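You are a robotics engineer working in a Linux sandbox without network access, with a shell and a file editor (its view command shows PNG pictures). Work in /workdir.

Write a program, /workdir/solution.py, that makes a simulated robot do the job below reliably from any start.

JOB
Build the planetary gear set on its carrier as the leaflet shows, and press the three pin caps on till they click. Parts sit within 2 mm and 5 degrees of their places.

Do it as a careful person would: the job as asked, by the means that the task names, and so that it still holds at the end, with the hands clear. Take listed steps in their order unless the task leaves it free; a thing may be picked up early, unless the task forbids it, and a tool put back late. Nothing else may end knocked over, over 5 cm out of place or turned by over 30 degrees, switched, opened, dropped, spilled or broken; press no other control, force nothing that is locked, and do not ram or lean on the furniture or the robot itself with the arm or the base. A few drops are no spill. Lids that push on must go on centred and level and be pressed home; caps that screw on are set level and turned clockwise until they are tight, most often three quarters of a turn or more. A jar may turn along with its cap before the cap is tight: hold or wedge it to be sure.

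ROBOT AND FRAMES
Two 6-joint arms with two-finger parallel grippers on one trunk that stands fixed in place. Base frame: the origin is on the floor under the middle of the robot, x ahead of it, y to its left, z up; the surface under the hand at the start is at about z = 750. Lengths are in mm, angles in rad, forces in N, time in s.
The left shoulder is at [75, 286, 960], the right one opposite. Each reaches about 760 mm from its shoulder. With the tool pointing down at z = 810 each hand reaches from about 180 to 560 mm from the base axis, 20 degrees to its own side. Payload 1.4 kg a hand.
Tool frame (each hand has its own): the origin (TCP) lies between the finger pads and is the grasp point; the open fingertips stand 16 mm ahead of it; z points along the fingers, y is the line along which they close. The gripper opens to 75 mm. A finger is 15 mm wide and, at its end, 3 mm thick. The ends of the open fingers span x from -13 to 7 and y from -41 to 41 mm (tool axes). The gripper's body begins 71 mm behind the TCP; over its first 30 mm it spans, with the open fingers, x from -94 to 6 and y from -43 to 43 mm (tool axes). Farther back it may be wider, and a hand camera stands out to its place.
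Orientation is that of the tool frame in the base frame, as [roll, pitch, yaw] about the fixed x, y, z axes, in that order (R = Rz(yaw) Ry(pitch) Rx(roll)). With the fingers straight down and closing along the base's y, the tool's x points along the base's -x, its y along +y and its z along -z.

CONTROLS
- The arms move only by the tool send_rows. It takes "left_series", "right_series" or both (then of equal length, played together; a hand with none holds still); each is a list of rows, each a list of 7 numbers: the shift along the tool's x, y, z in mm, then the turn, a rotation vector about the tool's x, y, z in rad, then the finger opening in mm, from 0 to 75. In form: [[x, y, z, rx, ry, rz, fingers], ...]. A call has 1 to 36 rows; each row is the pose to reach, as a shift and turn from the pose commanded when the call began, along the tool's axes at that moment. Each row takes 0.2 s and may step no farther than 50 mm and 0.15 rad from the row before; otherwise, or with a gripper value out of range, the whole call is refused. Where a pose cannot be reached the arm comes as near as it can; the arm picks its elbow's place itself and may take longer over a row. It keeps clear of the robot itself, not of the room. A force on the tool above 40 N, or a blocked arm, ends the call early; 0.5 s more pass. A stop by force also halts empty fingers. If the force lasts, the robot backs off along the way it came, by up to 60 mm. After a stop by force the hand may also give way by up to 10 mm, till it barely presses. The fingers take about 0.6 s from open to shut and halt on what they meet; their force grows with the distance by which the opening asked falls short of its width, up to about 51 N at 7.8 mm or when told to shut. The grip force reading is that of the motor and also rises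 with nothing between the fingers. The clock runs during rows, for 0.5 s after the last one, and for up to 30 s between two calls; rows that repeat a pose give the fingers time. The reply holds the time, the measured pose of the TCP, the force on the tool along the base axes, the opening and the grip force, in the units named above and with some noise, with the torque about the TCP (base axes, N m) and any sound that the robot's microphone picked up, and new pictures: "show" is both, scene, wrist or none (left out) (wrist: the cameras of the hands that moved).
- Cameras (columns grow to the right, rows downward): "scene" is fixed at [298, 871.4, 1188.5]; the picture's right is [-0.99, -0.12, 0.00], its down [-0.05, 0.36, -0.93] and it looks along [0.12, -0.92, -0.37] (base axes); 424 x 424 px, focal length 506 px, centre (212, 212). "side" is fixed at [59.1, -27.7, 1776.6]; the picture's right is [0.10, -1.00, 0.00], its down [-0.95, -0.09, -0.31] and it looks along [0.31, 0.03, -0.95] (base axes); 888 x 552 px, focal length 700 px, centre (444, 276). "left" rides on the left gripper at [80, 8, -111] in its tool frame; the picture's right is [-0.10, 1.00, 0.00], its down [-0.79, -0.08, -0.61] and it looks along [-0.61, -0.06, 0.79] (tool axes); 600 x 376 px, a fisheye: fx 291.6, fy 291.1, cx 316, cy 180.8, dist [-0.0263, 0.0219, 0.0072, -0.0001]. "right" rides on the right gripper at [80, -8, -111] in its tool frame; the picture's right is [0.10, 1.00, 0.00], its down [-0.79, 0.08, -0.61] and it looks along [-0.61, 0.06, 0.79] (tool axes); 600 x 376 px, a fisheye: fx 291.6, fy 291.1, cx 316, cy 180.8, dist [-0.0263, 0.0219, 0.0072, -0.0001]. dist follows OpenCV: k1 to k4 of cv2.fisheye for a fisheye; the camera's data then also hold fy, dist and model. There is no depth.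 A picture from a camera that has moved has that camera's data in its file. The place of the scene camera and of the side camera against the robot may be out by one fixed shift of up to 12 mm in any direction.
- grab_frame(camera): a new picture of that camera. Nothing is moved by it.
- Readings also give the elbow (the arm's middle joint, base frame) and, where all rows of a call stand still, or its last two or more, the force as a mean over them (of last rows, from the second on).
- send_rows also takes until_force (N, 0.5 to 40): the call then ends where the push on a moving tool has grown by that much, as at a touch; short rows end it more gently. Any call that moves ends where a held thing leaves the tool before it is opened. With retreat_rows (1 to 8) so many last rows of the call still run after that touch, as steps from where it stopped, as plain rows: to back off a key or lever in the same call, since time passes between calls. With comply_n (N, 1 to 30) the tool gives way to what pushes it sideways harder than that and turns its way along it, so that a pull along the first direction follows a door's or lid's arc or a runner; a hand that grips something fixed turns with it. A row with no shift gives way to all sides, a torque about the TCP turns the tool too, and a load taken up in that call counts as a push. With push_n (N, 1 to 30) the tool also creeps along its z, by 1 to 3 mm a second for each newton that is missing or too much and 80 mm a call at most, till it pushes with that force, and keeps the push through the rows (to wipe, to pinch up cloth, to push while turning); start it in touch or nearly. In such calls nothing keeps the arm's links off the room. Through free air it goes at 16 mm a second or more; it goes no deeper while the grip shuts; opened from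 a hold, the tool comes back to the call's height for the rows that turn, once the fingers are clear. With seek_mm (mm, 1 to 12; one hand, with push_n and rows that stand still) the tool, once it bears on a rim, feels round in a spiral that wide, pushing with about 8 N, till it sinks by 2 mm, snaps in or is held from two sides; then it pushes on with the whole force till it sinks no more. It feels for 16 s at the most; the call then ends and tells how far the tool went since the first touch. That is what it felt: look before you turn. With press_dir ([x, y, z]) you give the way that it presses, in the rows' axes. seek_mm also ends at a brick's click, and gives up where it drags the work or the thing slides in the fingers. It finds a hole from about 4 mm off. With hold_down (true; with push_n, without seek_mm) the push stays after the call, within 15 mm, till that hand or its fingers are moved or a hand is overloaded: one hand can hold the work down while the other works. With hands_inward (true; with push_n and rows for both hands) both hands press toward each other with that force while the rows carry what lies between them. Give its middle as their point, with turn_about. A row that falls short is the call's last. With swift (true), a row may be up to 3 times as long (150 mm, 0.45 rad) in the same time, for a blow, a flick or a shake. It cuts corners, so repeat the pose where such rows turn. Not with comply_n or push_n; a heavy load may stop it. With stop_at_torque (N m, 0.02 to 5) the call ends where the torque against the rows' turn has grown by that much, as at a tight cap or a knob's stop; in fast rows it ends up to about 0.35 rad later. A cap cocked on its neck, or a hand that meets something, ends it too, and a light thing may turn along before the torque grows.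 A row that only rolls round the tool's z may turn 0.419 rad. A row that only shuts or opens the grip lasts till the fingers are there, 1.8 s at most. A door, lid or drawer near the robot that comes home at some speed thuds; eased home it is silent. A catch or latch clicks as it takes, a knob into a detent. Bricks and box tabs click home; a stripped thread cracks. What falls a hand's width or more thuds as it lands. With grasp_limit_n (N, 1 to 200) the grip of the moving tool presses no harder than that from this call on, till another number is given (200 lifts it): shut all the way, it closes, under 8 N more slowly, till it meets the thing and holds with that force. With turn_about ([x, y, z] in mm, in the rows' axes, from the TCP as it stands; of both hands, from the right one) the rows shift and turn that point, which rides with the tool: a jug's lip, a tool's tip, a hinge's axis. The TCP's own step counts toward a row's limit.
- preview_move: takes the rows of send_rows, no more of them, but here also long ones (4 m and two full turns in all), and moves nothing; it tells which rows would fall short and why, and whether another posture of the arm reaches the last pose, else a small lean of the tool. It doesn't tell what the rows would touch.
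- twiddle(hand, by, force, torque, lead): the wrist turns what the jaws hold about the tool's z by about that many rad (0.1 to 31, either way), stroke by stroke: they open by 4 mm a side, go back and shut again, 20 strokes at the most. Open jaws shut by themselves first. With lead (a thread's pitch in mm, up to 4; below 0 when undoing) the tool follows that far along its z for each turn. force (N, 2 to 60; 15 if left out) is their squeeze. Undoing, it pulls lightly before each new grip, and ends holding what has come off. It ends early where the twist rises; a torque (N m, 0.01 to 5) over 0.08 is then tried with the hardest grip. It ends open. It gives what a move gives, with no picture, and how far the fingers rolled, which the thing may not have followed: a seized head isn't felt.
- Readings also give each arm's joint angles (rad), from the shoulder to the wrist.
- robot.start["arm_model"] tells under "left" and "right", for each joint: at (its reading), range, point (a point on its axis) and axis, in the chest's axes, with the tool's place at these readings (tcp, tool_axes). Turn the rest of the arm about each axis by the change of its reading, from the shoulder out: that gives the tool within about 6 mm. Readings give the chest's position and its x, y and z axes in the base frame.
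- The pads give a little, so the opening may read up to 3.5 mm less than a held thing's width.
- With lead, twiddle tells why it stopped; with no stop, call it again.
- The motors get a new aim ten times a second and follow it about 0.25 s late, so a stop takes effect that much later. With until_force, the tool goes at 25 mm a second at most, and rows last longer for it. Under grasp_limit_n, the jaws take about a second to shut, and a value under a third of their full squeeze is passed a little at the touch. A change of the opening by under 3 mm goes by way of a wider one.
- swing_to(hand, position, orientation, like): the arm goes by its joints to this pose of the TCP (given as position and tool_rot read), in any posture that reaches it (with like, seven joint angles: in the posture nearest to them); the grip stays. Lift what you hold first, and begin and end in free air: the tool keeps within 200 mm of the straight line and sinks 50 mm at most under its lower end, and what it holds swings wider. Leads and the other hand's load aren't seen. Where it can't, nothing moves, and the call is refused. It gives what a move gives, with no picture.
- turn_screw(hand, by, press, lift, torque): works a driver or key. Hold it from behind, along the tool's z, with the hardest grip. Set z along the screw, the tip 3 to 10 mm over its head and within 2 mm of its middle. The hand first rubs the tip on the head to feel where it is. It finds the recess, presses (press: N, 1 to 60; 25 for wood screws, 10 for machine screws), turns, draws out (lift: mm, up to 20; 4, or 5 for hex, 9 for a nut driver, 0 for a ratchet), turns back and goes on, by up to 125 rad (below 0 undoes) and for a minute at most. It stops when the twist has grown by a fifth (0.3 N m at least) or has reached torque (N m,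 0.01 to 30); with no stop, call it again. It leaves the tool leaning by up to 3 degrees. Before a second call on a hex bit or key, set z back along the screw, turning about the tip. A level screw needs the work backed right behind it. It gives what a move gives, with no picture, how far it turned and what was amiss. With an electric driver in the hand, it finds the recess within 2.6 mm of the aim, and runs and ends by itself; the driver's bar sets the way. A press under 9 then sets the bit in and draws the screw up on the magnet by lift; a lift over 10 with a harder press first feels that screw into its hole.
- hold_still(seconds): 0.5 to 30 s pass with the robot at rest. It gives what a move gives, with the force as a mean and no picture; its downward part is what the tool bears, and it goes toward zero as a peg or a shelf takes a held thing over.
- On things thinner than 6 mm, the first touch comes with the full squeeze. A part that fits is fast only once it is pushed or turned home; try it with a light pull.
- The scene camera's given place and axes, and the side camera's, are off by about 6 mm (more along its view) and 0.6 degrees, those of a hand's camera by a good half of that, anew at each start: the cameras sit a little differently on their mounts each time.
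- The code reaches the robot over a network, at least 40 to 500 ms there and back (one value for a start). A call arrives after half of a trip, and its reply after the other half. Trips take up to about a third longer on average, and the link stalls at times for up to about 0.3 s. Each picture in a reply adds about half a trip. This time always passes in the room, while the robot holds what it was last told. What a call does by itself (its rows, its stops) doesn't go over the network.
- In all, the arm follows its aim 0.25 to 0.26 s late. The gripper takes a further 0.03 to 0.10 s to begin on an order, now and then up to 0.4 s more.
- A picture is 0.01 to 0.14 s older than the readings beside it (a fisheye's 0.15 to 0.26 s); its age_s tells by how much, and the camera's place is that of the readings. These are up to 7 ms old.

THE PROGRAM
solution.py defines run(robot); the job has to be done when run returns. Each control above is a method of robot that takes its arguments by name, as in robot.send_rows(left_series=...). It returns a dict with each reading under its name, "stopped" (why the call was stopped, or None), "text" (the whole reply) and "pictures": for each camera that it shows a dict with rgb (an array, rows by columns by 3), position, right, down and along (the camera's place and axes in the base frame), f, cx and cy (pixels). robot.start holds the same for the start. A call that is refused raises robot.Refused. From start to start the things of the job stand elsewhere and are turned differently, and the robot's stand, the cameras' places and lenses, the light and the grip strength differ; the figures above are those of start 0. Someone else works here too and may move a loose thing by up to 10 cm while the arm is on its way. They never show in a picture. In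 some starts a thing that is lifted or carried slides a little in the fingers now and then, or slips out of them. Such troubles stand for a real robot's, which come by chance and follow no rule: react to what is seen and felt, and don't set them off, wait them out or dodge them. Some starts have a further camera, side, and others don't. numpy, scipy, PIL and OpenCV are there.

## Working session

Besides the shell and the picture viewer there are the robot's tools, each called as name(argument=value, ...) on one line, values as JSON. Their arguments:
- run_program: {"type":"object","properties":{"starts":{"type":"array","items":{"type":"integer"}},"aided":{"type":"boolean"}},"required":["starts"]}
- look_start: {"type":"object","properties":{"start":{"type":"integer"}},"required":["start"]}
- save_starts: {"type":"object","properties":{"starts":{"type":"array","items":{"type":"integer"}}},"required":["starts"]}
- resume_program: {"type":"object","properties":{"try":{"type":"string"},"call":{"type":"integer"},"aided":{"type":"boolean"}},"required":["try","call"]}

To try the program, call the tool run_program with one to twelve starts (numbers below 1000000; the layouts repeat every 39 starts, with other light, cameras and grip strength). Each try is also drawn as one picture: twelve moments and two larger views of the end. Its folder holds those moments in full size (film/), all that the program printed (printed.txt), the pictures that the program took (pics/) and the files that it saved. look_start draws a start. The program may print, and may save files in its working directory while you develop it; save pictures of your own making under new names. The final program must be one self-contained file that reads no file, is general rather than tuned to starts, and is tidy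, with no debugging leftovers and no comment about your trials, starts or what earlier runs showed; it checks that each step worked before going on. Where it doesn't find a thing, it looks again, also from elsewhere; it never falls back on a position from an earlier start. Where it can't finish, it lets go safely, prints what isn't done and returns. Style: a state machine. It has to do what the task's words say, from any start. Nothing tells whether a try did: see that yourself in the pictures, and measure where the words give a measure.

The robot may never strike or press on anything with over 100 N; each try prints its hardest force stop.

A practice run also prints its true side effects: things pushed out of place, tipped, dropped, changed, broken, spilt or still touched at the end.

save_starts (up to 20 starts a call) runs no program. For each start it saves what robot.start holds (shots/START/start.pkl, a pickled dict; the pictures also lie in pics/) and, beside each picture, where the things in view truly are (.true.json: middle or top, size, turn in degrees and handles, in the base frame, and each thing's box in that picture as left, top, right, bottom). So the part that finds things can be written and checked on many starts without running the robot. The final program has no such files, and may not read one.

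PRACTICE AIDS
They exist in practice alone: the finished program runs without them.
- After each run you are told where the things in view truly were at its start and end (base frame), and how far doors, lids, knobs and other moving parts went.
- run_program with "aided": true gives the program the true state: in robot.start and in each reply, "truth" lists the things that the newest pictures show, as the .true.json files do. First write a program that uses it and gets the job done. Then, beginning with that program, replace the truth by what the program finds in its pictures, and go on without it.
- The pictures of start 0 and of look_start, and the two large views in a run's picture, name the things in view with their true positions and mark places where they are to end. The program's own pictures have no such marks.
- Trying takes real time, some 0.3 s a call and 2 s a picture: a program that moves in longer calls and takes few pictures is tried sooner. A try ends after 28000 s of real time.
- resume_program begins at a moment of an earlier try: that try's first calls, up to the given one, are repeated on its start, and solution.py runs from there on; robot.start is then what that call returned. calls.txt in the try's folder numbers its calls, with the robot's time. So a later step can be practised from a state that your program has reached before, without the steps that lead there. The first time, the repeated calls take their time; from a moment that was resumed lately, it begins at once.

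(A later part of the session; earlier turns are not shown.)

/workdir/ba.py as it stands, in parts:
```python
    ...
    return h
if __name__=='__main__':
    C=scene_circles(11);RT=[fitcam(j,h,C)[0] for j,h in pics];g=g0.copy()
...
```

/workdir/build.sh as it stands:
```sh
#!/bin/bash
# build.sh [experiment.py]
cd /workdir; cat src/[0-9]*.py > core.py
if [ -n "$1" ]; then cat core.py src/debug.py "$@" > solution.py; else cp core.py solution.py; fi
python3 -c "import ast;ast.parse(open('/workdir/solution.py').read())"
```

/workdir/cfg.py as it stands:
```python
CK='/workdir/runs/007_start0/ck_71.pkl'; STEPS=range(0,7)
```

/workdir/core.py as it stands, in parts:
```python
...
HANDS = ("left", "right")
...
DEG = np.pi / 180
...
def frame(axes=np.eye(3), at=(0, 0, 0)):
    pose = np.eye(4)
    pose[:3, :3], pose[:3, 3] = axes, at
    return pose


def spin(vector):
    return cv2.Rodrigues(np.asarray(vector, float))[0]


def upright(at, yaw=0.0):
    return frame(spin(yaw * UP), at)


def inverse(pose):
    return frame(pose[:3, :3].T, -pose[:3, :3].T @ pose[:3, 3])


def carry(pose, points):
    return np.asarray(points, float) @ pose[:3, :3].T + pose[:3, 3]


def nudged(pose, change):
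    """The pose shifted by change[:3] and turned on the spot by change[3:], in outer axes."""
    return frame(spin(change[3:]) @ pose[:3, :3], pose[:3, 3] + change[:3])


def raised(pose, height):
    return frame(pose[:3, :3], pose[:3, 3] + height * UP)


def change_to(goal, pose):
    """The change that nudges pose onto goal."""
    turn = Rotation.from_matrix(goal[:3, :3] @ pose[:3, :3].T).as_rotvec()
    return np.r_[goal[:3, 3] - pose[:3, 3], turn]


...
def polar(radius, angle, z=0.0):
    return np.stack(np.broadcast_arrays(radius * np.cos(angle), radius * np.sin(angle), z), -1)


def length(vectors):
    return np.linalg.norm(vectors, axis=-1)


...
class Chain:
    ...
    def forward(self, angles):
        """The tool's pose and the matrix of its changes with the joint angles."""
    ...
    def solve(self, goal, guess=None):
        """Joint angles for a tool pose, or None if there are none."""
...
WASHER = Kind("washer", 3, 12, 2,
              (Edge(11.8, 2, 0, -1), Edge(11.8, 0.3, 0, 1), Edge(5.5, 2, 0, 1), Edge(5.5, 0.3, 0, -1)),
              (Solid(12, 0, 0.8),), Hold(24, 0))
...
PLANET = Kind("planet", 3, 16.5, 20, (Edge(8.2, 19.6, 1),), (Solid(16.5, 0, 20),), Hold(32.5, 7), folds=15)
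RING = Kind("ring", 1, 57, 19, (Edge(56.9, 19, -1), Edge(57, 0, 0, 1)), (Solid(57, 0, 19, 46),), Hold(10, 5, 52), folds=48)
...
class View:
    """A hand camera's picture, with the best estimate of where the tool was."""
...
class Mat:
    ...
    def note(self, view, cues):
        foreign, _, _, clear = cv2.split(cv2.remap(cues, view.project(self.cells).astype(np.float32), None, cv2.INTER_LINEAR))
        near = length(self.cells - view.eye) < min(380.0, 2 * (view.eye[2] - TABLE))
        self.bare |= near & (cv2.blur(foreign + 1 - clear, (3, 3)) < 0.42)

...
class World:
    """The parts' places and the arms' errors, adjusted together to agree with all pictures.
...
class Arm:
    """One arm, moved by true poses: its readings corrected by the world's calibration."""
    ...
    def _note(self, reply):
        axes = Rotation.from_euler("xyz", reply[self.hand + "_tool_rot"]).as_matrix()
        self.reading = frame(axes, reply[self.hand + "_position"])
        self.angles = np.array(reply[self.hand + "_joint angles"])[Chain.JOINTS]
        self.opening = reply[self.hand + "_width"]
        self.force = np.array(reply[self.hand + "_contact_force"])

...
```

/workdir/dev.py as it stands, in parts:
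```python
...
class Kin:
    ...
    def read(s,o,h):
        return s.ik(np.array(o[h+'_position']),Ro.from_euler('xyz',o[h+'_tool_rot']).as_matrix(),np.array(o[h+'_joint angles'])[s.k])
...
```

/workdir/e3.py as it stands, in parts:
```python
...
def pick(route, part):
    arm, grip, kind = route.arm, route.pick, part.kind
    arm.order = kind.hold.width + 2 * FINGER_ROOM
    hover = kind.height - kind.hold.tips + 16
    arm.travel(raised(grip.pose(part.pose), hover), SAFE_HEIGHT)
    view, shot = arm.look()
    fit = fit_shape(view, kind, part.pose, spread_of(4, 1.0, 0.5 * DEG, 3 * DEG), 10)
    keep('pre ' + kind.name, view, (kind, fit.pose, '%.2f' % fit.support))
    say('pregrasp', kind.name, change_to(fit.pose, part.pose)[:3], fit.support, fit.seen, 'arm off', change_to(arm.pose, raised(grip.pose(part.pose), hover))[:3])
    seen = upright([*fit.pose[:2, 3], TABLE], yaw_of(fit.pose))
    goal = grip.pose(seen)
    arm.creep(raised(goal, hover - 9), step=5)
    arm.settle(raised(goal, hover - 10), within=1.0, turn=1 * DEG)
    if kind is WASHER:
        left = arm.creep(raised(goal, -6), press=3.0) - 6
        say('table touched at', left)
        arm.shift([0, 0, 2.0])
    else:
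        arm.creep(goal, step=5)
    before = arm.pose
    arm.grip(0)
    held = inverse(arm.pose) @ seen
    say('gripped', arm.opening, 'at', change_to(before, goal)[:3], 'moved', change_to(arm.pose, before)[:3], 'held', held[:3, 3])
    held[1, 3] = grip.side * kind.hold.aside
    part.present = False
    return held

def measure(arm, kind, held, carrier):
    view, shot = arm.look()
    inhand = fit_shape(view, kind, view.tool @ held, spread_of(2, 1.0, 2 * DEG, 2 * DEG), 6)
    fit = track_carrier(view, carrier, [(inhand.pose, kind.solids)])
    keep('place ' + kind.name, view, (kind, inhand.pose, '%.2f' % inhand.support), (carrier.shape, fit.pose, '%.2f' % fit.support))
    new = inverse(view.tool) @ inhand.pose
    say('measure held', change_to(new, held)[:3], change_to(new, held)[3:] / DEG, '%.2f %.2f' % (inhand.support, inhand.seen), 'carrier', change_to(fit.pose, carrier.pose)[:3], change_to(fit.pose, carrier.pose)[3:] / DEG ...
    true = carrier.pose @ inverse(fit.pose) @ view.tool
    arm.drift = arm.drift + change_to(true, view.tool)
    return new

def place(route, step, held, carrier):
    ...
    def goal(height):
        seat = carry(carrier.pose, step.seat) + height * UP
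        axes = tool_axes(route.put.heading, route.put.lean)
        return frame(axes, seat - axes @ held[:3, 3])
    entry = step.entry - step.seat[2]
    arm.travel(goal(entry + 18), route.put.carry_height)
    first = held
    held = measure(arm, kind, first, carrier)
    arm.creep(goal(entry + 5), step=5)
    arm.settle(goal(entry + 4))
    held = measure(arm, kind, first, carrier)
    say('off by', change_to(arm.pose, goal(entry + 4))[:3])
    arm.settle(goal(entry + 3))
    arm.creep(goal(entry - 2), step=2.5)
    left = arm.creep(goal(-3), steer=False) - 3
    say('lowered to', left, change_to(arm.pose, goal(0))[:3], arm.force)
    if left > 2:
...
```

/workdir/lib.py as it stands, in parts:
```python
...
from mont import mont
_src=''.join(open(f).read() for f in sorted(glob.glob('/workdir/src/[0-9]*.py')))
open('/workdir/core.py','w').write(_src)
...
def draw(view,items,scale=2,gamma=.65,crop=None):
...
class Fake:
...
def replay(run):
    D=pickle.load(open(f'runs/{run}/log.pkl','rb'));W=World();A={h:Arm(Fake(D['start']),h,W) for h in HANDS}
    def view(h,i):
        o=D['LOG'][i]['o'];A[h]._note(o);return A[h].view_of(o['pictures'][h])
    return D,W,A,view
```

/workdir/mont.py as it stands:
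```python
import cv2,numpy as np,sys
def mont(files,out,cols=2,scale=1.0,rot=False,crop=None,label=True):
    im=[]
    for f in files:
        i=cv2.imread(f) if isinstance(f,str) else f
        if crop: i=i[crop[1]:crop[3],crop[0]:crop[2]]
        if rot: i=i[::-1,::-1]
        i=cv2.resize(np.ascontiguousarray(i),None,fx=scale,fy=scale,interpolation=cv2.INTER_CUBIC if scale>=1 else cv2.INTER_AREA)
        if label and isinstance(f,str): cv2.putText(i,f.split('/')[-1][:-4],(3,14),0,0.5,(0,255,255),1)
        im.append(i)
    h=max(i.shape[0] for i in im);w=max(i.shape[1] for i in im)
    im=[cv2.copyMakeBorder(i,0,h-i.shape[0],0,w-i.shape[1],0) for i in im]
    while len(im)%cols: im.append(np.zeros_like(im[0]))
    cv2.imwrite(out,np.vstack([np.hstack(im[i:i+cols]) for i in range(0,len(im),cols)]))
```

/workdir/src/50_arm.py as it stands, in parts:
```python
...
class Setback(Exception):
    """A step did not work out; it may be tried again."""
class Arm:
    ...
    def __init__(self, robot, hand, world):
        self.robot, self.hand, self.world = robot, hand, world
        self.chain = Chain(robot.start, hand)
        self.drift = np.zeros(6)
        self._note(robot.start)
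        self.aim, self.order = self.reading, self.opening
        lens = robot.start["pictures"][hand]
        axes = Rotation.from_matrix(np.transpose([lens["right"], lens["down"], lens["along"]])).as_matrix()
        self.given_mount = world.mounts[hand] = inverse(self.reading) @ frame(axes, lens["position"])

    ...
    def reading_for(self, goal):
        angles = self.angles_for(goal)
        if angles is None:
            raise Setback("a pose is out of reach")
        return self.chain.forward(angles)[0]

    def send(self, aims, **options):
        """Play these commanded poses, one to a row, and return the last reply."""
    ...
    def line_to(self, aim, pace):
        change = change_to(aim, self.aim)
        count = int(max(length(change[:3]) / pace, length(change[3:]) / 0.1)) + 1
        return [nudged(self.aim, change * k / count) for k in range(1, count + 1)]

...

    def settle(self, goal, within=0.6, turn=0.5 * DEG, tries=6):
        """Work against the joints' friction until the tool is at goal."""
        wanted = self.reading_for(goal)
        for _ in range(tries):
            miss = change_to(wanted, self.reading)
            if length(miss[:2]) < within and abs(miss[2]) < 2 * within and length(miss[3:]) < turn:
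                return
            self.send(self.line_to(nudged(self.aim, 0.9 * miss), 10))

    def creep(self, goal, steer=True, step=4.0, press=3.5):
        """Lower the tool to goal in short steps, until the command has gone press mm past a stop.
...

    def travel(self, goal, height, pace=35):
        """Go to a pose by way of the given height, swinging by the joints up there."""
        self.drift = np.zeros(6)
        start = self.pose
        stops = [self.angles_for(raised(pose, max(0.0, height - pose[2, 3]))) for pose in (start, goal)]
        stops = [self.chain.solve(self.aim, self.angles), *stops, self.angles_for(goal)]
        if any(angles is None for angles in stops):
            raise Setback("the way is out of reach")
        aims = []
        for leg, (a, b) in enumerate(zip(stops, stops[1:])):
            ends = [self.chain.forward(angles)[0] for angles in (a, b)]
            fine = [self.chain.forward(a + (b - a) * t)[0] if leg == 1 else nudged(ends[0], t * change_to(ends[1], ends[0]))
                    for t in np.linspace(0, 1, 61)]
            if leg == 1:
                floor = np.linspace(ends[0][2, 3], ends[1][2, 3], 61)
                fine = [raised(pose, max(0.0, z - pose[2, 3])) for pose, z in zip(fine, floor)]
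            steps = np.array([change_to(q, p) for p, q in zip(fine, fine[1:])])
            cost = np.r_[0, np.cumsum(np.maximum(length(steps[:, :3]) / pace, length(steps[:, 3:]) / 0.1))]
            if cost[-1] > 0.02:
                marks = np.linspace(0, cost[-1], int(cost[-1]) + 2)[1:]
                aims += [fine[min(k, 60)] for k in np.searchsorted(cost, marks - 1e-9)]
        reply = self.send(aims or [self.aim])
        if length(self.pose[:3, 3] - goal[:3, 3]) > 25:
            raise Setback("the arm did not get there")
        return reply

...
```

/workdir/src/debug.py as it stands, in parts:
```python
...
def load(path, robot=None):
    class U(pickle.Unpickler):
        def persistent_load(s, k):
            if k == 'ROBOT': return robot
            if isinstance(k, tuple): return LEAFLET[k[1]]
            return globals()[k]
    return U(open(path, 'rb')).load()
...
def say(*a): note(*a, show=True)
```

```bash
cd /workdir && cat runs/008_start0/notes.txt | cut -c1-200; cat > show.py <<'E'
#!/usr/bin/env python3
# show.py run [tag-substring|n:a-b] [scale] [raw]
import sys;sys.path.insert(0,'/workdir')
from lib import *
def views(run):
    D=load(glob.glob(f'/workdir/runs/{run}*/log.pkl')[0]) if '/' not in run else load(run+'/log.pkl')
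    for v in D['VIEWS']: v['view']=View(v['lens'],v['tool'],v['mount'],v['opening'])
    return D
if __name__=='__main__':
    a=sys.argv;V=views(a[1])['VIEWS'];sel=a[2] if len(a)>2 else ''
    if sel.startswith('n:'):
        rs=[list(map(int,r.split('-'))) for r in sel[2:].split(',')];V=[v for v in V if any(r[0]<=v['n']<=r[-1] for r in rs)]
    else: V=[v for v in V if sel in v['tag']]
    sc=int(a[3]) if len(a)>3 else 2;crop=(180,20,450,260) if 'full' not in a else (0,0,600,270)
    ims=[]
    for v in V[:12]:
        im=draw(v['view'],[] if 'raw' in a else v['items'],sc,crop=crop);cv2.putText(im,'%d %s'%(v['n'],v['tag']),(3,14),0,.5,(0,255,255));ims.append(im)
    print(len(V));mont(ims,'/workdir/v/a.png',cols=max(1,min(len(ims),1700//ims[0].shape[1])))
E
python3 show.py 008 '' 2
```

```text
0 STEP 0 washer [ 472.33 -171.54] right lean 20 pick 20 put 50 costs 0.0 0.3 took 1.3
73 pregrasp washer [ 1.01 -0.94 -1.04] 0.7301587301587301 1.0 arm off [ 3.06 -0.71  4.61]
74 creep [-0.25  0.03  8.09] [-0.05 -0.05  0.03] lead [-2.18  0.71 -4.13] lag 0.0 [-2.8 -0.9  0.7]
75 creep [0.35 0.03 3.39] [-0.05 -0.05 -0.09] lead [-2.6   0.69 -4.43] lag 0.3 [0.5 0.6 1.6]
76 creep [-0.05  0.03 -0.41] [-0.01 -0.15  0.03] lead [-2.45  0.67 -4.03] lag 0.0 [-0.2 -0.2  1. ]
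77 creep [-1.04 -0.35 10.21] [-0.05 -0.05  0.03] lead [-1.39  1.   -3.73] lag 0.0 [ 0.7 -0.2 -0.4]
78 creep [-1.24  0.35  7.61] [-0.04  0.08  0.1 ] lead [-0.47  0.55 -5.13] lag 1.4 [-1.2 -0.9  2. ]
79 creep [-1.04 -0.15  7.41] [-0.03  0.08  0.05] lead [ 0.2   0.8  -8.93] lag 5.2 [-2.4 -0.5  3.6]
79 table touched at 1.4057351630051471
81 gripped 22.6 at [-0.89 -0.71  1.75] moved [2.5  0.01 0.09] held [ 7.16  1.32 17.89]
83 measure held [-2.4  -0.09  0.39] [ 0.55  2.24 -0.23] 0.67 0.81 carrier [-0.14  1.01  0.84] [ 0.17 -0.11 -0.11] 0.74 0.80
84 creep [ 2.17  1.31 12.27] [-0.09 -0.06  0.04] lead [-1.78 -1.04 -4.73] lag 0.6 [ 0.3  0.4 -0.3]
85 creep [-1.13 -1.99  1.27] [-0.62  0.38  0.09] lead [-0.    1.34  1.27] lag 0.0 [1.1 2.5 0.4]
86 creep [-0.03 -0.79 -0.33] [-0.13  0.26  0.11] lead [-0.31  1.54  1.6 ] lag 0.0 [1.5 1.3 0.1]
89 measure held [-2.18 -0.2   0.62] [ 0.34 -0.09 -0.12] 0.70 0.86 carrier [0.55 0.15 0.38] [ 0.06 -0.   -0.04] 0.74 0.78
89 off by [-0.31 -0.48 -1.65]
90 creep [-0.52 -0.17  3.88] [-0.15 -0.05  0.14] lead [0.54 1.25 1.53] lag 2.0 [-1.7 -0.9 -0.7]
91 creep [-0.52  0.43  3.48] [-0.02 -0.16  0.14] lead [ 0.54  0.65 -0.57] lag 4.1 [-0.9 -0.5  0.1]
92 creep [ 0.01  0.77 36.92] [ 0.16 -0.31  0.14] lead [ 0.34  0.15 -2.07] lag 1.5 [-0.5 -0.8  1. ]
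93 creep [ 0.51  0.97 33.72] [ 0.29 -0.42  0.13] lead [-0.16 -0.05 -2.87] lag 2.3 [ 0.2  0.2 -0.4]
94 creep [ 0.91  1.27 31.52] [ 0.38 -0.49  0.13] lead [-0.56 -0.35 -4.67] lag 4.1 [0.1 0.5 0.7]
94 lowered to 28.516101257699233 [ 0.6   1.42 28.65] [0.1 0.5 0.7]
95 after seek [ 1.89 -0.24 21.02] [-7.3 -5.8  8.9]
96 measure held [-0.1   0.39  0.13] [ 1.07  0.12 -0.39] 0.52 0.86 carrier [ 0.69 -0.63 -1.73] [-0.19 -0.01 -0.06] 0.73 0.83
99 STEP 1 washer [398.96 -78.21] right lean 10 pick 30 put 110 costs 0.0 0.6 took 0.8
101 pregrasp washer [ 1.63  0.58 -1.34] 0.7288135593220338 0.9365079365079365 arm off [  3.87  -3.16 -16.88]
107 creep [ 1.27 -0.29 14.22] [ 0.19 -0.2   0.15] lead [-1.79  4.7  22.4 ] lag 4.2 [-1.  -0.6  0.8]
107 table touched at 8.218984261802802
109 gripped 0.0 at [2.64 1.19 8.97] moved [-0.1 -0.1  0. ] held [ 7.42  0.34 25.01]
6
```

View /workdir/v/a.png

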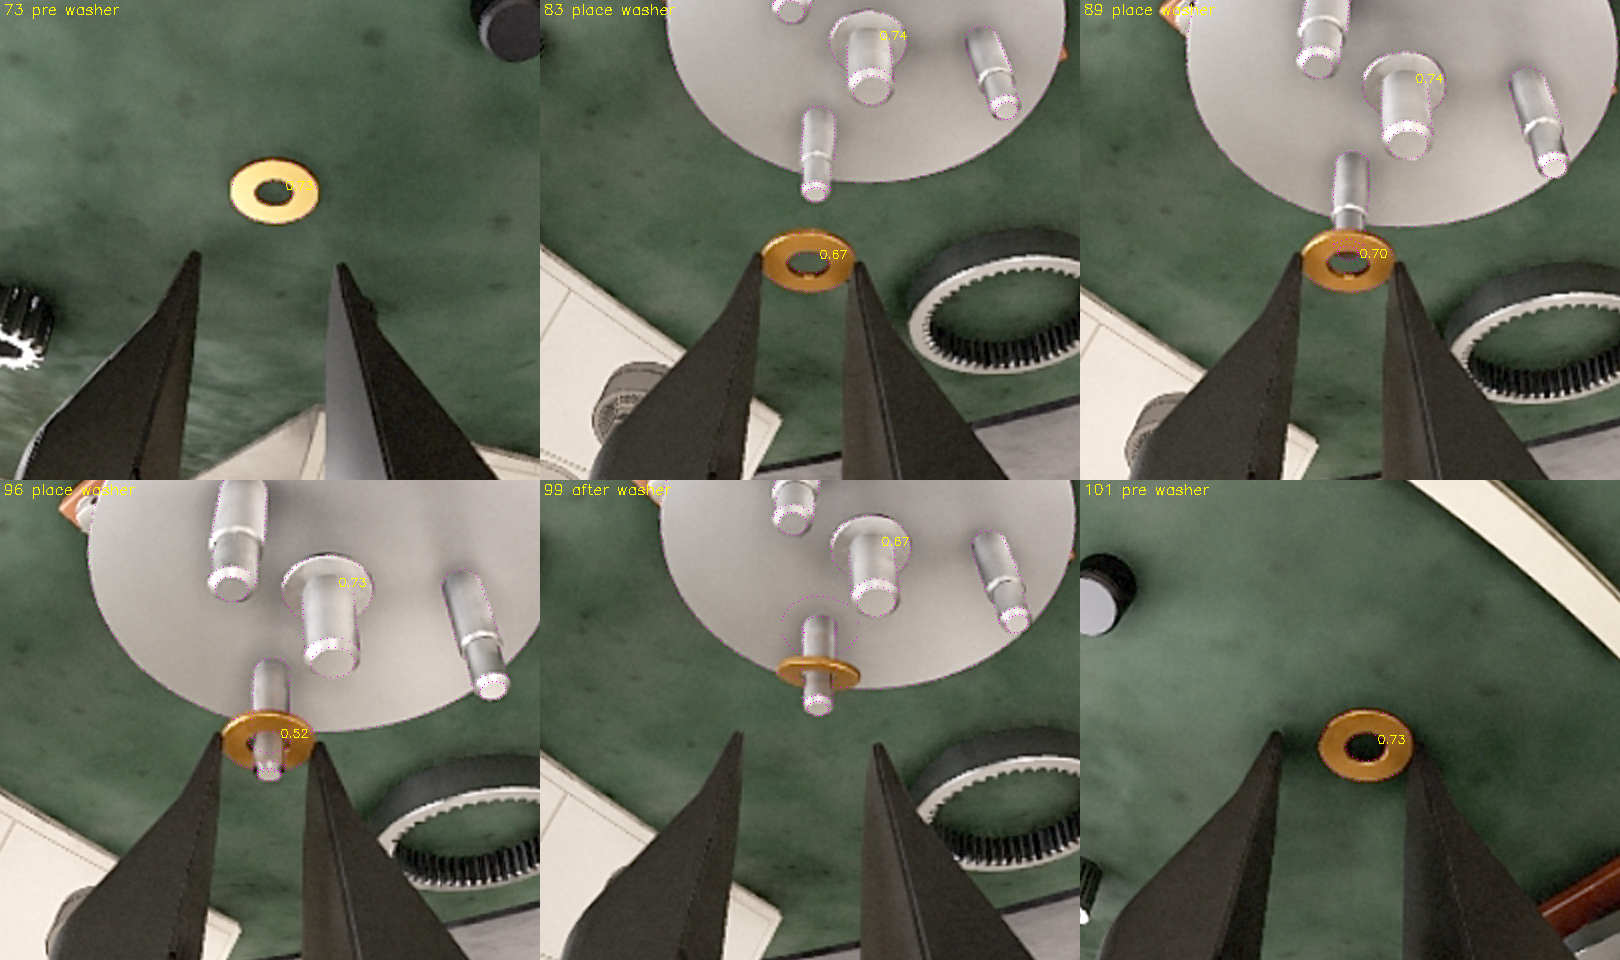

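```bash
cd /workdir && cat > /tmp/a.py <<'E'
from show import *
D=views('008');V={v['n']:v for v in D['VIEWS']}
ims=[draw(V[n]['view'],[],7,gamma=1.0,crop=c) for n,c in ((96,(280,30,440,180)),(99,(280,30,440,180)))]
mont(ims,'v/a.png',cols=2)
for e in D['LOG']:
    if e['n'] in (95,96):print(e['o']['text'],list(e['o'].keys()))
E
python3 - < /tmp/a.py
```

```text
time: 189.3
left_position: [279.5, 418.9, 995.9]
left_tool_rot: [3.14, 0.155, -2.627]
left_contact_force: [0.0, -0.3, -0.1]
left_mean force: [0.35, 0.16, 0.0]
left_torque: [0.0, 0.0, 0.0]
left_width: 74.9
left_grasp_force: 0.0
left_joint angles: [-0.496, -0.059, 0.0, 1.805, 1.241, 1.576, 0.019]
left_elbow: [64.0, 301.8, 1224.1]
right_position: [427.8, 76.8, 818.1]
right_tool_rot: [-3.142, 0.344, -2.283]
right_contact_force: [-7.3, -5.8, 8.9]
right_mean force: [-2.12, -1.92, 8.56]
right_torque: [-0.01, 0.02, -0.07]
right_width: 22.6
right_grasp_force: 51.2
right_joint angles: [0.796, 0.981, 0.0, 1.021, 0.796, 1.55, -0.059]
right_elbow: [228.1, -129.0, 1107.0]
right joints allow a turn about the tool's z of: [2.094, -1.92]
the right tool went since the first touch: [0.3, -0.1, -0.1]
chest position: [-0.2, -0.2, 960.0]
chest axes: [[1.0, 0.0, 0.0002], [0.0, 1.0, 0.0001], [-0.0002, -0.0001, 1.0]] ['stopped', 'text', 'time', 'left_position', 'left_tool_rot', 'left_contact_force', 'left_mean force', 'left_torque', 'left_width', 'left_grasp_force', 'left_joint angles', 'left_elbow', 'right_position', 'right_tool_rot', 'right_contact_force', 'right_mean force', 'right_torque', 'right_width', 'right_grasp_force', 'right_joint angles', 'right_elbow', "right joints allow a turn about the tool's z of", 'the right tool went since the first touch', 'chest position', 'chest axes', 'pictures']
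time: 190.1
left_position: [279.5, 418.9, 995.9]
left_tool_rot: [3.14, 0.155, -2.627]
left_contact_force: [-0.3, -0.1, -0.2]
left_mean force: [0.38, 0.17, 0.07]
left_torque: [-0.01, 0.0, 0.03]
left_width: 74.9
left_grasp_force: 0.1
left_joint angles: [-0.496, -0.059, 0.0, 1.805, 1.241, 1.576, 0.019]
left_elbow: [64.0, 301.8, 1224.1]
right_position: [427.7, 77.0, 818.3]
right_tool_rot: [-3.141, 0.345, -2.283]
right_contact_force: [-4.2, -2.8, 9.1]
right_mean force: [-4.08, -3.48, 8.44]
right_torque: [-0.01, 0.03, -0.01]
right_width: 22.6
right_grasp_force: 50.7
right_joint angles: [0.796, 0.981, 0.0, 1.021, 0.796, 1.55, -0.059]
right_elbow: [227.0, -129.0, 1107.1]
right joints allow a turn about the tool's z of: [2.094, -1.92]
chest position: [-0.2, -0.2, 960.0]
chest axes: [[1.0, 0.0, 0.0002], [0.0, 1.0, 0.0001], [-0.0002, -0.0001, 1.0]] ['stopped', 'text', 'time', 'left_position', 'left_tool_rot', 'left_contact_force', 'left_mean force', 'left_torque', 'left_width', 'left_grasp_force', 'left_joint angles', 'left_elbow', 'right_position', 'right_tool_rot', 'right_contact_force', 'right_mean force', 'right_torque', 'right_width', 'right_grasp_force', 'right_joint angles', 'right_elbow', "right joints allow a turn about the tool's z of", 'chest position', 'chest axes', 'pictures']
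```

View /workdir/v/a.png

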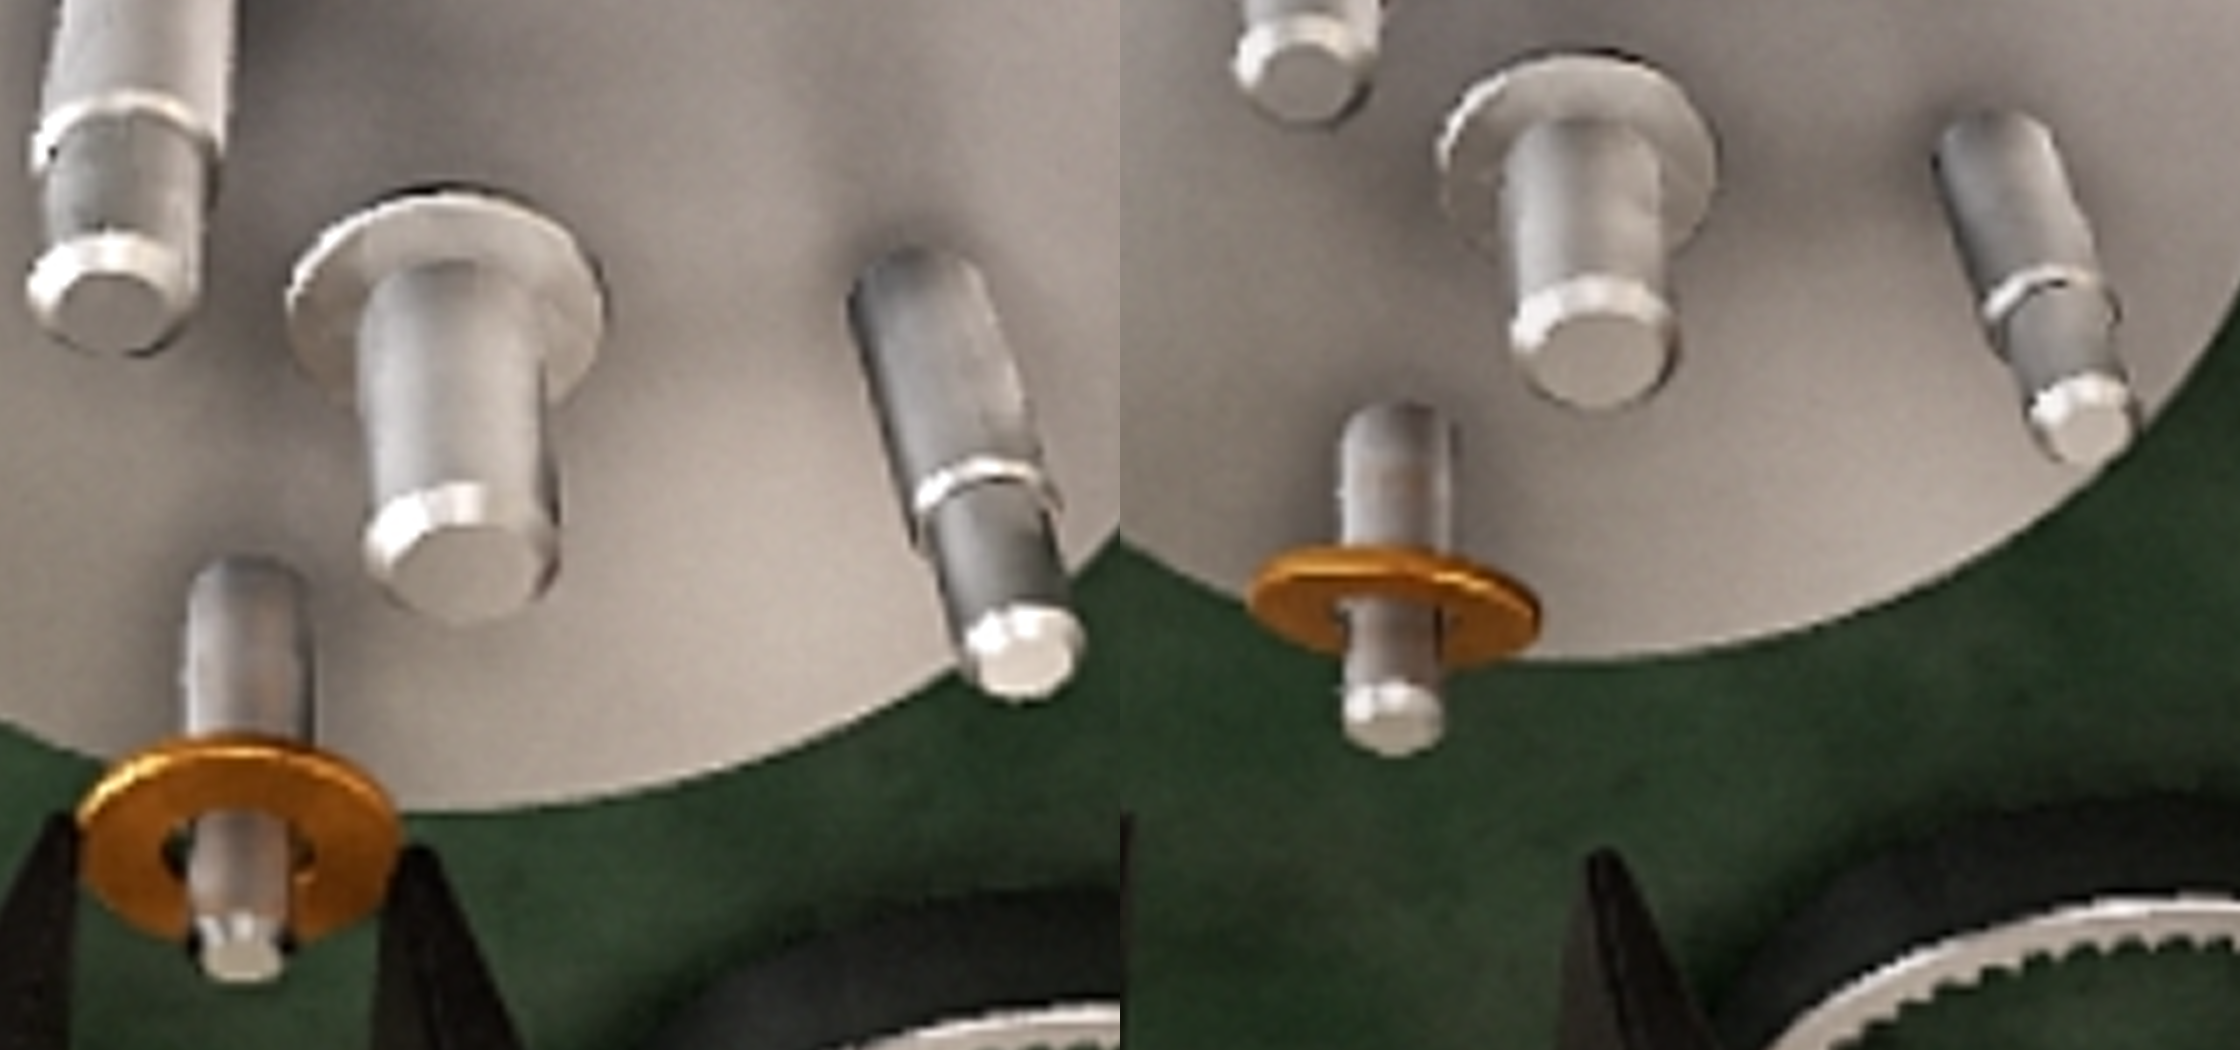

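```bash
cd /workdir && grep -E "ax0|ax2|ret|dither" runs/005_start11/printed.txt | awk '{$3="";print}' | sed -E 's/cmd //; s/ w 7.*//' | cut -c1-130 | sed -n '1,20p;33,80p'
cat > /tmp/a.py <<'E'
from show import *
np.set_printoptions(precision=1,suppress=True,linewidth=190,formatter={'float':lambda x:'%6.1f'%x})
for run in ('006_start2','006_start9','007_start0'):
    D=load(f'runs/{run}/log.pkl');st=D.get('start') or pickle.load(open('shots/0/start.pkl','rb'))
    W=World();A={h:Arm(Fake(st),h,W) for h in HANDS};R={h:[] for h in HANDS}
    for e in D['LOG']:
        for h in HANDS:
            rows=e['kw'].get(h+'_series')
            if not rows: continue
            a=A[h];aims=[a.aim@frame(spin(r[3:6]),r[:3]) for r in rows]
            a._note(e['o']);a.aim=aims[-1]
            qa=a.chain.solve(a.aim,a.angles);q=a.chain.solve(a.reading,a.angles);J=a.chain.forward(q)[1].copy();J[:3]/=1000
            R[h].append(np.r_[qa-q,-J.T@np.r_[a.force,e['o'][h+'_torque']]])
    for h in HANDS:
        X=np.array(R[h]);print(run,h,len(X))
        for j in range(6):
            c=np.polyfit(X[:,j],X[:,6+j],1);print('   j',j,'k %.1f off %.2f corr %.2f  lead sd %.1f tau sd %.2f'%(c[0],c[1],np.corrcoef(X[:,j],X[:,6+j])[0,1],X[:,j].std()*1e3,X[:,6+j].std()))
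E
python3 - < /tmp/a.py
```

```text
3 ax0  [401.25 10. 850. ] err [-1.1 -1.6 3. ] [-0.04 -0.32 -0.01] F [-0.3, -0.5, -0.6]
4 ax0  [402.5 10. 850. ] err [-1.8 -0.1 2.1] [ 0.01 -0.15 -0.02] F [-1.0, 1.0, -0.2]
5 ax0  [403.75 10. 850. ] err [-1.1 -0.7 1.5] [-0.06 -0.24 -0.02] F [-0.6, 1.8, 0.5]
6 ax0  [405. 10. 850.] err [-1.3 -1.5 1.8] [-0.15 -0.38 -0.02] F [-1.0, 1.2, -0.5]
7 ax0  [406.25 10. 850. ] err [-0.9 -1.2 1. ] [-0.03 -0.4 -0. ] F [-1.5, 1.7, -0.1]
8 ax0  [407.5 10. 850. ] err [-1.5 -1.4 1.3] [-0.03 -0.4 -0. ] F [-1.1, 0.8, -0.8]
9 ax0  [408.75 10. 850. ] err [-0.9 -1.4 0.9] [-0.06 -0.45 -0. ] F [-1.2, 1.0, 0.7]
10 ax0  [410. 10. 850.] err [-0.8 -1.5 0.7] [-0.03 -0.4 -0. ] F [-1.7, 0.8, 0.2]
11 ax0  [408.75 10. 850. ] err [ 0.2 -1.9 0.9] [-0.06 -0.45 -0. ] F [0.3, -0.2, 0.4]
12 ax0  [407.5 10. 850. ] err [ 0.8 -1.4 0.5] [ 0.04 -0.3 -0. ] F [2.0, -0.8, 0.5]
13 ax0  [406.25 10. 850. ] err [-0.9 -1.2 -1.5] [ 0.27 0.03 -0.18] F [4.0, -3.3, -0.8]
14 ax0  [405. 10. 850.] err [-0.8 0.9 -2.4] [ 0.49 0.15 -0.1 ] F [0.9, -1.1, 0.0]
15 ax0  [403.75 10. 850. ] err [ 0.4 0.9 -2.4] [ 0.49 0.15 -0.1 ] F [0.5, -1.3, -0.1]
16 ax0  [402.5 10. 850. ] err [-0.2 0.7 -2.9] [ 0.39 0.22 -0.12] F [2.9, -2.8, -0.4]
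17 ax0  [401.25 10. 850. ] err [ 0.8 0.7 -2.7] [ 0.39 0.22 -0.12] F [1.3, -1.1, -0.2]
18 ax0  [400. 10. 850.] err [ 0.5 1.4 -2.2] [ 0.39 0.22 -0. ] F [1.7, -1.6, -1.2]
19 ax0  [398.75 10. 850. ] err [ 0.2 0.9 -2.2] [ 0.39 0.22 -0. ] F [1.9, -0.6, 0.0]
20 ax0  [397.5 10. 850. ] err [ 1.5 1. -2.2] [ 0.39 0.22 -0. ] F [1.2, -0.4, 0.0]
21 ax0  [396.25 10. 850. ] err [ 0.8 0.6 -1.6] [ 0.33 0.12 -0. ] F [1.9, -0.9, -0.5]
22 ax0  [395. 10. 850.] err [ 0.3 1.4 -2.2] [ 0.39 0.22 -0.06] F [1.0, -0.4, -0.3]
67 ax2  [400. 10. 851.25] err [-1.8 -0.4 -3. ] [ 0.39 0.22 -0. ] F [1.2, -2.3, 0.7]
68 ax2  [400. 10. 852.5] err [-2. -0.3 -4.1] [ 0.39 0.22 -0. ] F [-1.2, -0.6, -0.3]
69 ax2  [400. 10. 853.75] err [-1.7 -0.6 -4.5] [ 0.39 0.22 -0. ] F [-0.9, 0.8, -1.1]
70 ax2  [400. 10. 855.] err [-1.3 -0.4 -4.3] [ 0.39 0.22 -0. ] F [0.0, 0.0, -0.1]
71 ax2  [400. 10. 856.25] err [-1.4 -0.5 -4.1] [ 0.39 0.22 -0. ] F [-0.6, 0.4, -1.1]
72 ax2  [400. 10. 857.5] err [-1.5 -0.3 -4.1] [ 0.39 0.22 -0. ] F [0.2, -0.3, -0.1]
73 ax2  [400. 10. 858.75] err [-1.1 -0.5 -3.6] [ 0.27 0.03 -0. ] F [0.5, -0.8, -0.4]
74 ax2  [400. 10. 860.] err [-1.4 -0.1 -4. ] [ 0.39 0.22 -0. ] F [0.0, 0.3, -0.8]
75 ax2  [400. 10. 858.75] err [-1.4 -0.1 -2.8] [ 0.33 0.12 -0. ] F [-0.1, -0.7, -0.2]
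76 ax2  [400. 10. 857.5] err [-1. -0.5 -1.5] [ 0.3 0.07 -0. ] F [-0.2, -0.7, 0.3]
77 ax2  [400. 10. 856.25] err [-0.5 -0.6 -0.5] [ 0.2 -0.07 -0. ] F [-0.3, -0.3, 0.2]
78 ax2  [400. 10. 855.] err [-1.3 0.1 -1.6] [ 0.33 0.12 -0. ] F [-0.5, 0.5, 0.3]
79 ax2  [400. 10. 853.75] err [-1.5 0.3 -1.6] [ 0.33 0.12 -0. ] F [1.1, -1.1, -0.5]
80 ax2  [400. 10. 852.5] err [-1.4 0.2 -0.4] [ 0.27 0.03 -0. ] F [0.0, -0.7, 0.0]
81 ax2  [400. 10. 851.25] err [-0.9 -0.5 0. ] [ 0.17 -0.11 -0. ] F [-2.1, 1.6, 0.1]
82 ax2  [400. 10. 850.] err [-0.7 -0.8 1.4] [ 0.01 -0.15 -0.02] F [0.6, -0.7, 0.1]
83 ax2  [400. 10. 848.75] err [-0.5 -1. 2.5] [-0.05 -0.24 0.04] F [0.4, 0.2, -0.4]
84 ax2  [400. 10. 847.5] err [-0.7 -1.3 1.8] [-0.06 -0.24 -0.13] F [-1.3, 1.8, -0.3]
85 ax2  [400. 10. 846.25] err [-0.1 -1.1 2.8] [-0.09 -0.29 -0.02] F [0.3, 0.1, 0.7]
86 ax2  [400. 10. 845.] err [-0.2 -1.3 3.1] [-0.09 -0.29 -0.02] F [1.4, 1.0, 1.3]
87 ax2  [400. 10. 843.75] err [ 0.2 -1.2 4.2] [-0.15 -0.38 -0.02] F [0.0, -0.2, 0.1]
88 ax2  [400. 10. 842.5] err [ 0.2 -1.5 4.5] [-0.15 -0.38 -0.02] F [0.0, -0.5, 0.2]
89 ax2  [400. 10. 841.25] err [ 0. -1.5 3.4] [-0.15 -0.38 -0.02] F [-0.4, 0.1, 0.2]
90 ax2  [400. 10. 840.] err [ 0.1 -0.9 4.2] [-0.09 -0.29 -0.02] F [-0.4, 0.6, -0.1]
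91 ax2  [400. 10. 841.25] err [ 0. -1. 3.] [-0.09 -0.29 -0.02] F [-1.3, 1.2, -0.1]
92 ax2  [400. 10. 842.5] err [-0.1 -1.1 1.8] [-0.09 -0.29 -0.02] F [0.7, -0.1, -0.4]
93 ax2  [400. 10. 843.75] err [ 0. -1.2 1.8] [-0.09 -0.29 -0.02] F [0.4, -0.1, 0.4]
94 ax2  [400. 10. 845.] err [ 0. -0.8 0.9] [-0.06 -0.24 -0.02] F [-0.7, 0.2, -1.0]
95 ax2  [400. 10. 846.25] err [-0.7 -1.1 -0.1] [ 0.1 -0.21 -0.06] F [-0.1, 1.1, -0.4]
96 ax2  [400. 10. 847.5] err [-0.6 -0.8 -1.2] [ 0.14 -0.16 -0. ] F [-0.4, 0.6, 0.3]
97 ax2  [400. 10. 848.75] err [-0.7 -0.7 -1.9] [ 0.17 -0.11 -0. ] F [1.2, -1.1, -0.8]
98 ax2  [400. 10. 850.] err [-1.3 -0.1 -2.9] [ 0.27 0.03 -0. ] F [-1.0, 0.8, 0.1]
100 ret  [400. 10. 850.] err [0.8 2.8 2.7] [-0.03 -0.4 -0. ] F [-1.7, 0.6, -1.3]
102 ret  [400. 10. 850.] err [-0.1 -0.8 1. ] [-0.15 -0.38 -0.02] F [-2.2, 0.9, 0.3]
104 ret  [400. 10. 850.] err [-0.3 -1. 2.6] [-0.31 -0.62 -0.13] F [-2.3, 0.9, 0.4]
106 ret  [400. 10. 850.] err [ 0.1 -0.2 1.2] [ 0.04 -0.3 -0.12] F [0.3, -1.1, 0.3]
108 ret  [400. 10. 850.] err [-1.3 -2.3 1.6] [-0.28 -0.57 -0.13] F [-1.6, 2.0, -0.1]
110 ret  [400. 10. 850.] err [-0.3 2.1 -4.9] [0.43 0.26 0.11] F [1.4, -0.8, -0.8]
112 ret  [400. 10. 850.] err [-2.2 -0.4 1. ] [-0.15 -0.38 -0.08] F [-1.7, 0.5, -0.2]
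114 ret  [400. 10. 850.] err [-0.4 4.9 0.9] [ 0.1 -0.21 -0. ] F [-1.9, 1.3, -0.1]
117 dither  [400. 10. 850.] err [-0.2 -0.6 0.3] [-0.09 -0.08 -0.15] F [-0.2, -0.3, -0.1]
120 dither  [400. 10. 850.] err [-0.3 -0. 1.5] [-0.03 0.02 -0.1 ] F [-0.9, 0.8, 0.7]
123 dither  [400. 10. 850.] err [-0.9 0.3 -2.2] [ 0.17 0.09 -0.02] F [0.8, -1.4, 0.3]
126 dither  [400. 10. 850.] err [-0.5 0.3 0.8] [ 0.17 -0.11 -0. ] F [0.1, 1.1, -0.3]
129 dither  [400. 10. 850.] err [-0.4 -0.6 0.1] [ 0.07 -0.05 -0.02] F [-0.3, -1.4, 0.0]
132 dither  [400. 10. 850.] err [ 1. -0.8 1.2] [-0.08 -0.15 0.08] F [0.4, -0.2, 0.2]
006_start2 left 43
   j 0 k 1.6 off 0.05 corr 0.04  lead sd 5.6 tau sd 0.21
   j 1 k 10.6 off -0.10 corr 0.15  lead sd 7.8 tau sd 0.54
   j 2 k 25.4 off -0.09 corr 0.32  lead sd 11.4 tau sd 0.89
   j 3 k -11.3 off -0.12 corr -0.14  lead sd 7.2 tau sd 0.59
   j 4 k 1.4 off -0.02 corr 0.06  lead sd 4.3 tau sd 0.10
   j 5 k 0.3 off 0.01 corr 0.03  lead sd 6.1 tau sd 0.07
006_start2 right 28
   j 0 k 15.4 off -0.04 corr 0.48  lead sd 5.1 tau sd 0.16
   j 1 k 9.9 off -0.06 corr 0.19  lead sd 8.0 tau sd 0.41
   j 2 k 16.7 off -0.08 corr 0.18  lead sd 8.4 tau sd 0.80
   j 3 k -20.8 off -0.07 corr -0.29  lead sd 7.7 tau sd 0.56
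   j 4 k 0.2 off 0.01 corr 0.01  lead sd 4.5 tau sd 0.08
   j 5 k 1.2 off -0.01 corr 0.16  lead sd 6.0 tau sd 0.04
006_start9 left 41
   j 0 k 3.3 off -0.01 corr 0.07  lead sd 5.1 tau sd 0.24
   j 1 k -6.8 off -0.06 corr -0.12  lead sd 8.1 tau sd 0.46
   j 2 k 19.9 off -0.18 corr 0.19  lead sd 8.2 tau sd 0.85
   j 3 k -22.3 off -0.19 corr -0.24  lead sd 7.1 tau sd 0.66
   j 4 k 5.6 off 0.00 corr 0.31  lead sd 5.3 tau sd 0.10
   j 5 k 3.3 off 0.01 corr 0.31  lead sd 6.5 tau sd 0.07
006_start9 right 28
   j 0 k 18.8 off -0.04 corr 0.40  lead sd 3.6 tau sd 0.17
   j 1 k -2.3 off -0.03 corr -0.05  lead sd 9.3 tau sd 0.41
   j 2 k 9.4 off -0.09 corr 0.16  lead sd 13.4 tau sd 0.77
   j 3 k 2.6 off -0.12 corr 0.04  lead sd 8.5 tau sd 0.55
   j 4 k 3.1 off 0.00 corr 0.17  lead sd 4.4 tau sd 0.08
   j 5 k -0.7 off 0.01 corr -0.07  lead sd 4.9 tau sd 0.05
007_start0 left 37
   j 0 k 10.7 off -0.01 corr 0.16  lead sd 3.6 tau sd 0.24
   j 1 k -15.0 off -0.01 corr -0.32  lead sd 7.3 tau sd 0.34
   j 2 k 18.5 off -0.16 corr 0.29  lead sd 12.2 tau sd 0.77
   j 3 k -18.5 off -0.20 corr -0.24  lead sd 7.4 tau sd 0.56
   j 4 k 4.2 off -0.00 corr 0.18  lead sd 4.5 tau sd 0.10
   j 5 k 1.5 off 0.01 corr 0.14  lead sd 4.9 tau sd 0.05
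007_start0 right 34
   j 0 k 0.5 off 0.06 corr 0.01  lead sd 3.8 tau sd 0.19
   j 1 k 10.0 off -0.03 corr 0.21  lead sd 8.6 tau sd 0.40
   j 2 k 10.1 off 0.07 corr 0.17  lead sd 12.5 tau sd 0.73
   j 3 k -2.8 off 0.02 corr -0.05  lead sd 9.0 tau sd 0.51
   j 4 k 2.2 off -0.02 corr 0.10  lead sd 4.5 tau sd 0.09
   j 5 k 0.5 off -0.01 corr 0.05  lead sd 5.8 tau sd 0.06
```

```bash
cd /workdir && python3 - <<'E'
s=open('src/50_arm.py').read()
a=s.index('    def settle(');b=s.index('    def travel(')
s=s[:a]+'''    def settle(self, goal, within=0.7, tries=6):
        """Work against the joints' friction until the tool is over goal and about at its height."""
        wanted = self.reading_for(goal)
        for _ in range(tries):
            miss = change_to(wanted, self.reading)
            note("settle", -miss[:3], -miss[3:] / DEG, "lead", change_to(self.aim, self.reading)[:3], self.force)
            if length(miss[:2]) < within and abs(miss[2]) < 1.5 and length(miss[3:]) < 0.8 * DEG:
                return
            miss[2] = max(miss[2], 0.7 * miss[2] - 0.5)
            self.send(self.line_to(nudged(self.aim, 0.8 * miss), 1.5))

    def lower(self, goal, push, steer=False):
        """Lower the tool in short steps, to goal or until it bears on something with push newtons.

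        Returns its height over goal. Without steer, the sides are left to whatever guides it.
        """
        wanted, lag = self.reading_for(goal), 0.0
        while True:
            miss, height = change_to(wanted, self.reading), self.reading[2, 3]
            if miss[2] > -0.7 or lag > 14 + push or (lag > 4 and self.force[2] - self.free_force > push):
                return -miss[2]
            change = miss * (0.7 if steer and lag < 3 else 0.0)
            change[2] = -np.clip(-0.8 * miss[2], 2.0, 5.0)
            if self.send(self.line_to(nudged(self.aim, change), 1.7))["stopped"]:
                raise Setback("the hand was stopped")
            lag = max(0.0, lag - change[2] - (height - self.reading[2, 3]))
            note("lower", change_to(self.reading, wanted)[:3], change_to(self.reading, wanted)[3:] / DEG, "lead", change_to(self.aim, self.reading)[:3], "lag %.1f" % lag, self.force)

    def wiggle(self, sway, twist=0.0, axis=None, start=0.0):
        """Sway the hand to and fro through the middle, in a turning direction, and twist it about an upright axis."""
        axis = self.aim[:3, 3] if axis is None else axis
        aims = []
        for t in np.arange(1, 17) / 16:
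            turned = upright(axis + polar(sway * np.sin(4 * np.pi * t), start + np.pi * t), twist * np.sin(2 * np.pi * t))
            aims.append(turned @ frame(at=-axis) @ self.aim)
        return self.send(aims)

'''+s[b:]
s=s.replace("        self.drift = np.zeros(6)\n        self._note","        self.drift, self.free_force = np.zeros(6), 0.0\n        self._note")
open('src/50_arm.py','w').write(s)
s=open('e3.py').read()
a=s.index("    arm.creep(raised(goal, hover - 9)");b=s.index("    before = arm.pose")
s=s[:a]+'''    arm.free_force = arm.force[2]
    arm.lower(raised(goal, hover - 10), 6, steer=True)
    arm.settle(raised(goal, hover - 11), within=1.2)
    if kind is WASHER:
        left = arm.lower(raised(goal, -6), 3, steer=True) - 6
        say('table touched at', left)
    else:
        arm.lower(goal, 5, steer=True)
'''+s[b:]
s=s.replace("    held = inverse(arm.pose) @ seen\n","    held = inverse(before) @ seen\n")
a=s.index("    arm.creep(goal(entry + 5)");b=s.index("    measure(arm, kind, held, carrier)\n    arm.grip")
s=s[:a]+'''    arm.free_force = arm.force[2]
    arm.lower(goal(entry + 6), 6, steer=True)
    held = measure(arm, kind, first, carrier)
    arm.settle(goal(entry + 4))
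    arm.free_force = arm.force[2]
    arm.lower(goal(entry), 4, steer=True)
    for attempt in range(8):
        left = arm.lower(goal(-4), 4) - 4
        say('lowered to %.1f' % left, change_to(arm.pose, goal(0))[:3], arm.force)
        if left < 2.5: break
        measure(arm, kind, held, carrier)
        arm.wiggle(3 + 0.5 * attempt, 8 * DEG * (kind in (PLANET, RING)) * (attempt > 0) / (3 if kind is RING else 1), carry(arm.aim, held[:3, 3]), attempt * 0.8)
        say('wiggled to', change_to(arm.pose, goal(0))[:3], arm.force)
'''+s[b:]
open('e3.py','w').write(s)
E
./build.sh e3.py cfg.py
```

```text
(no output)
```

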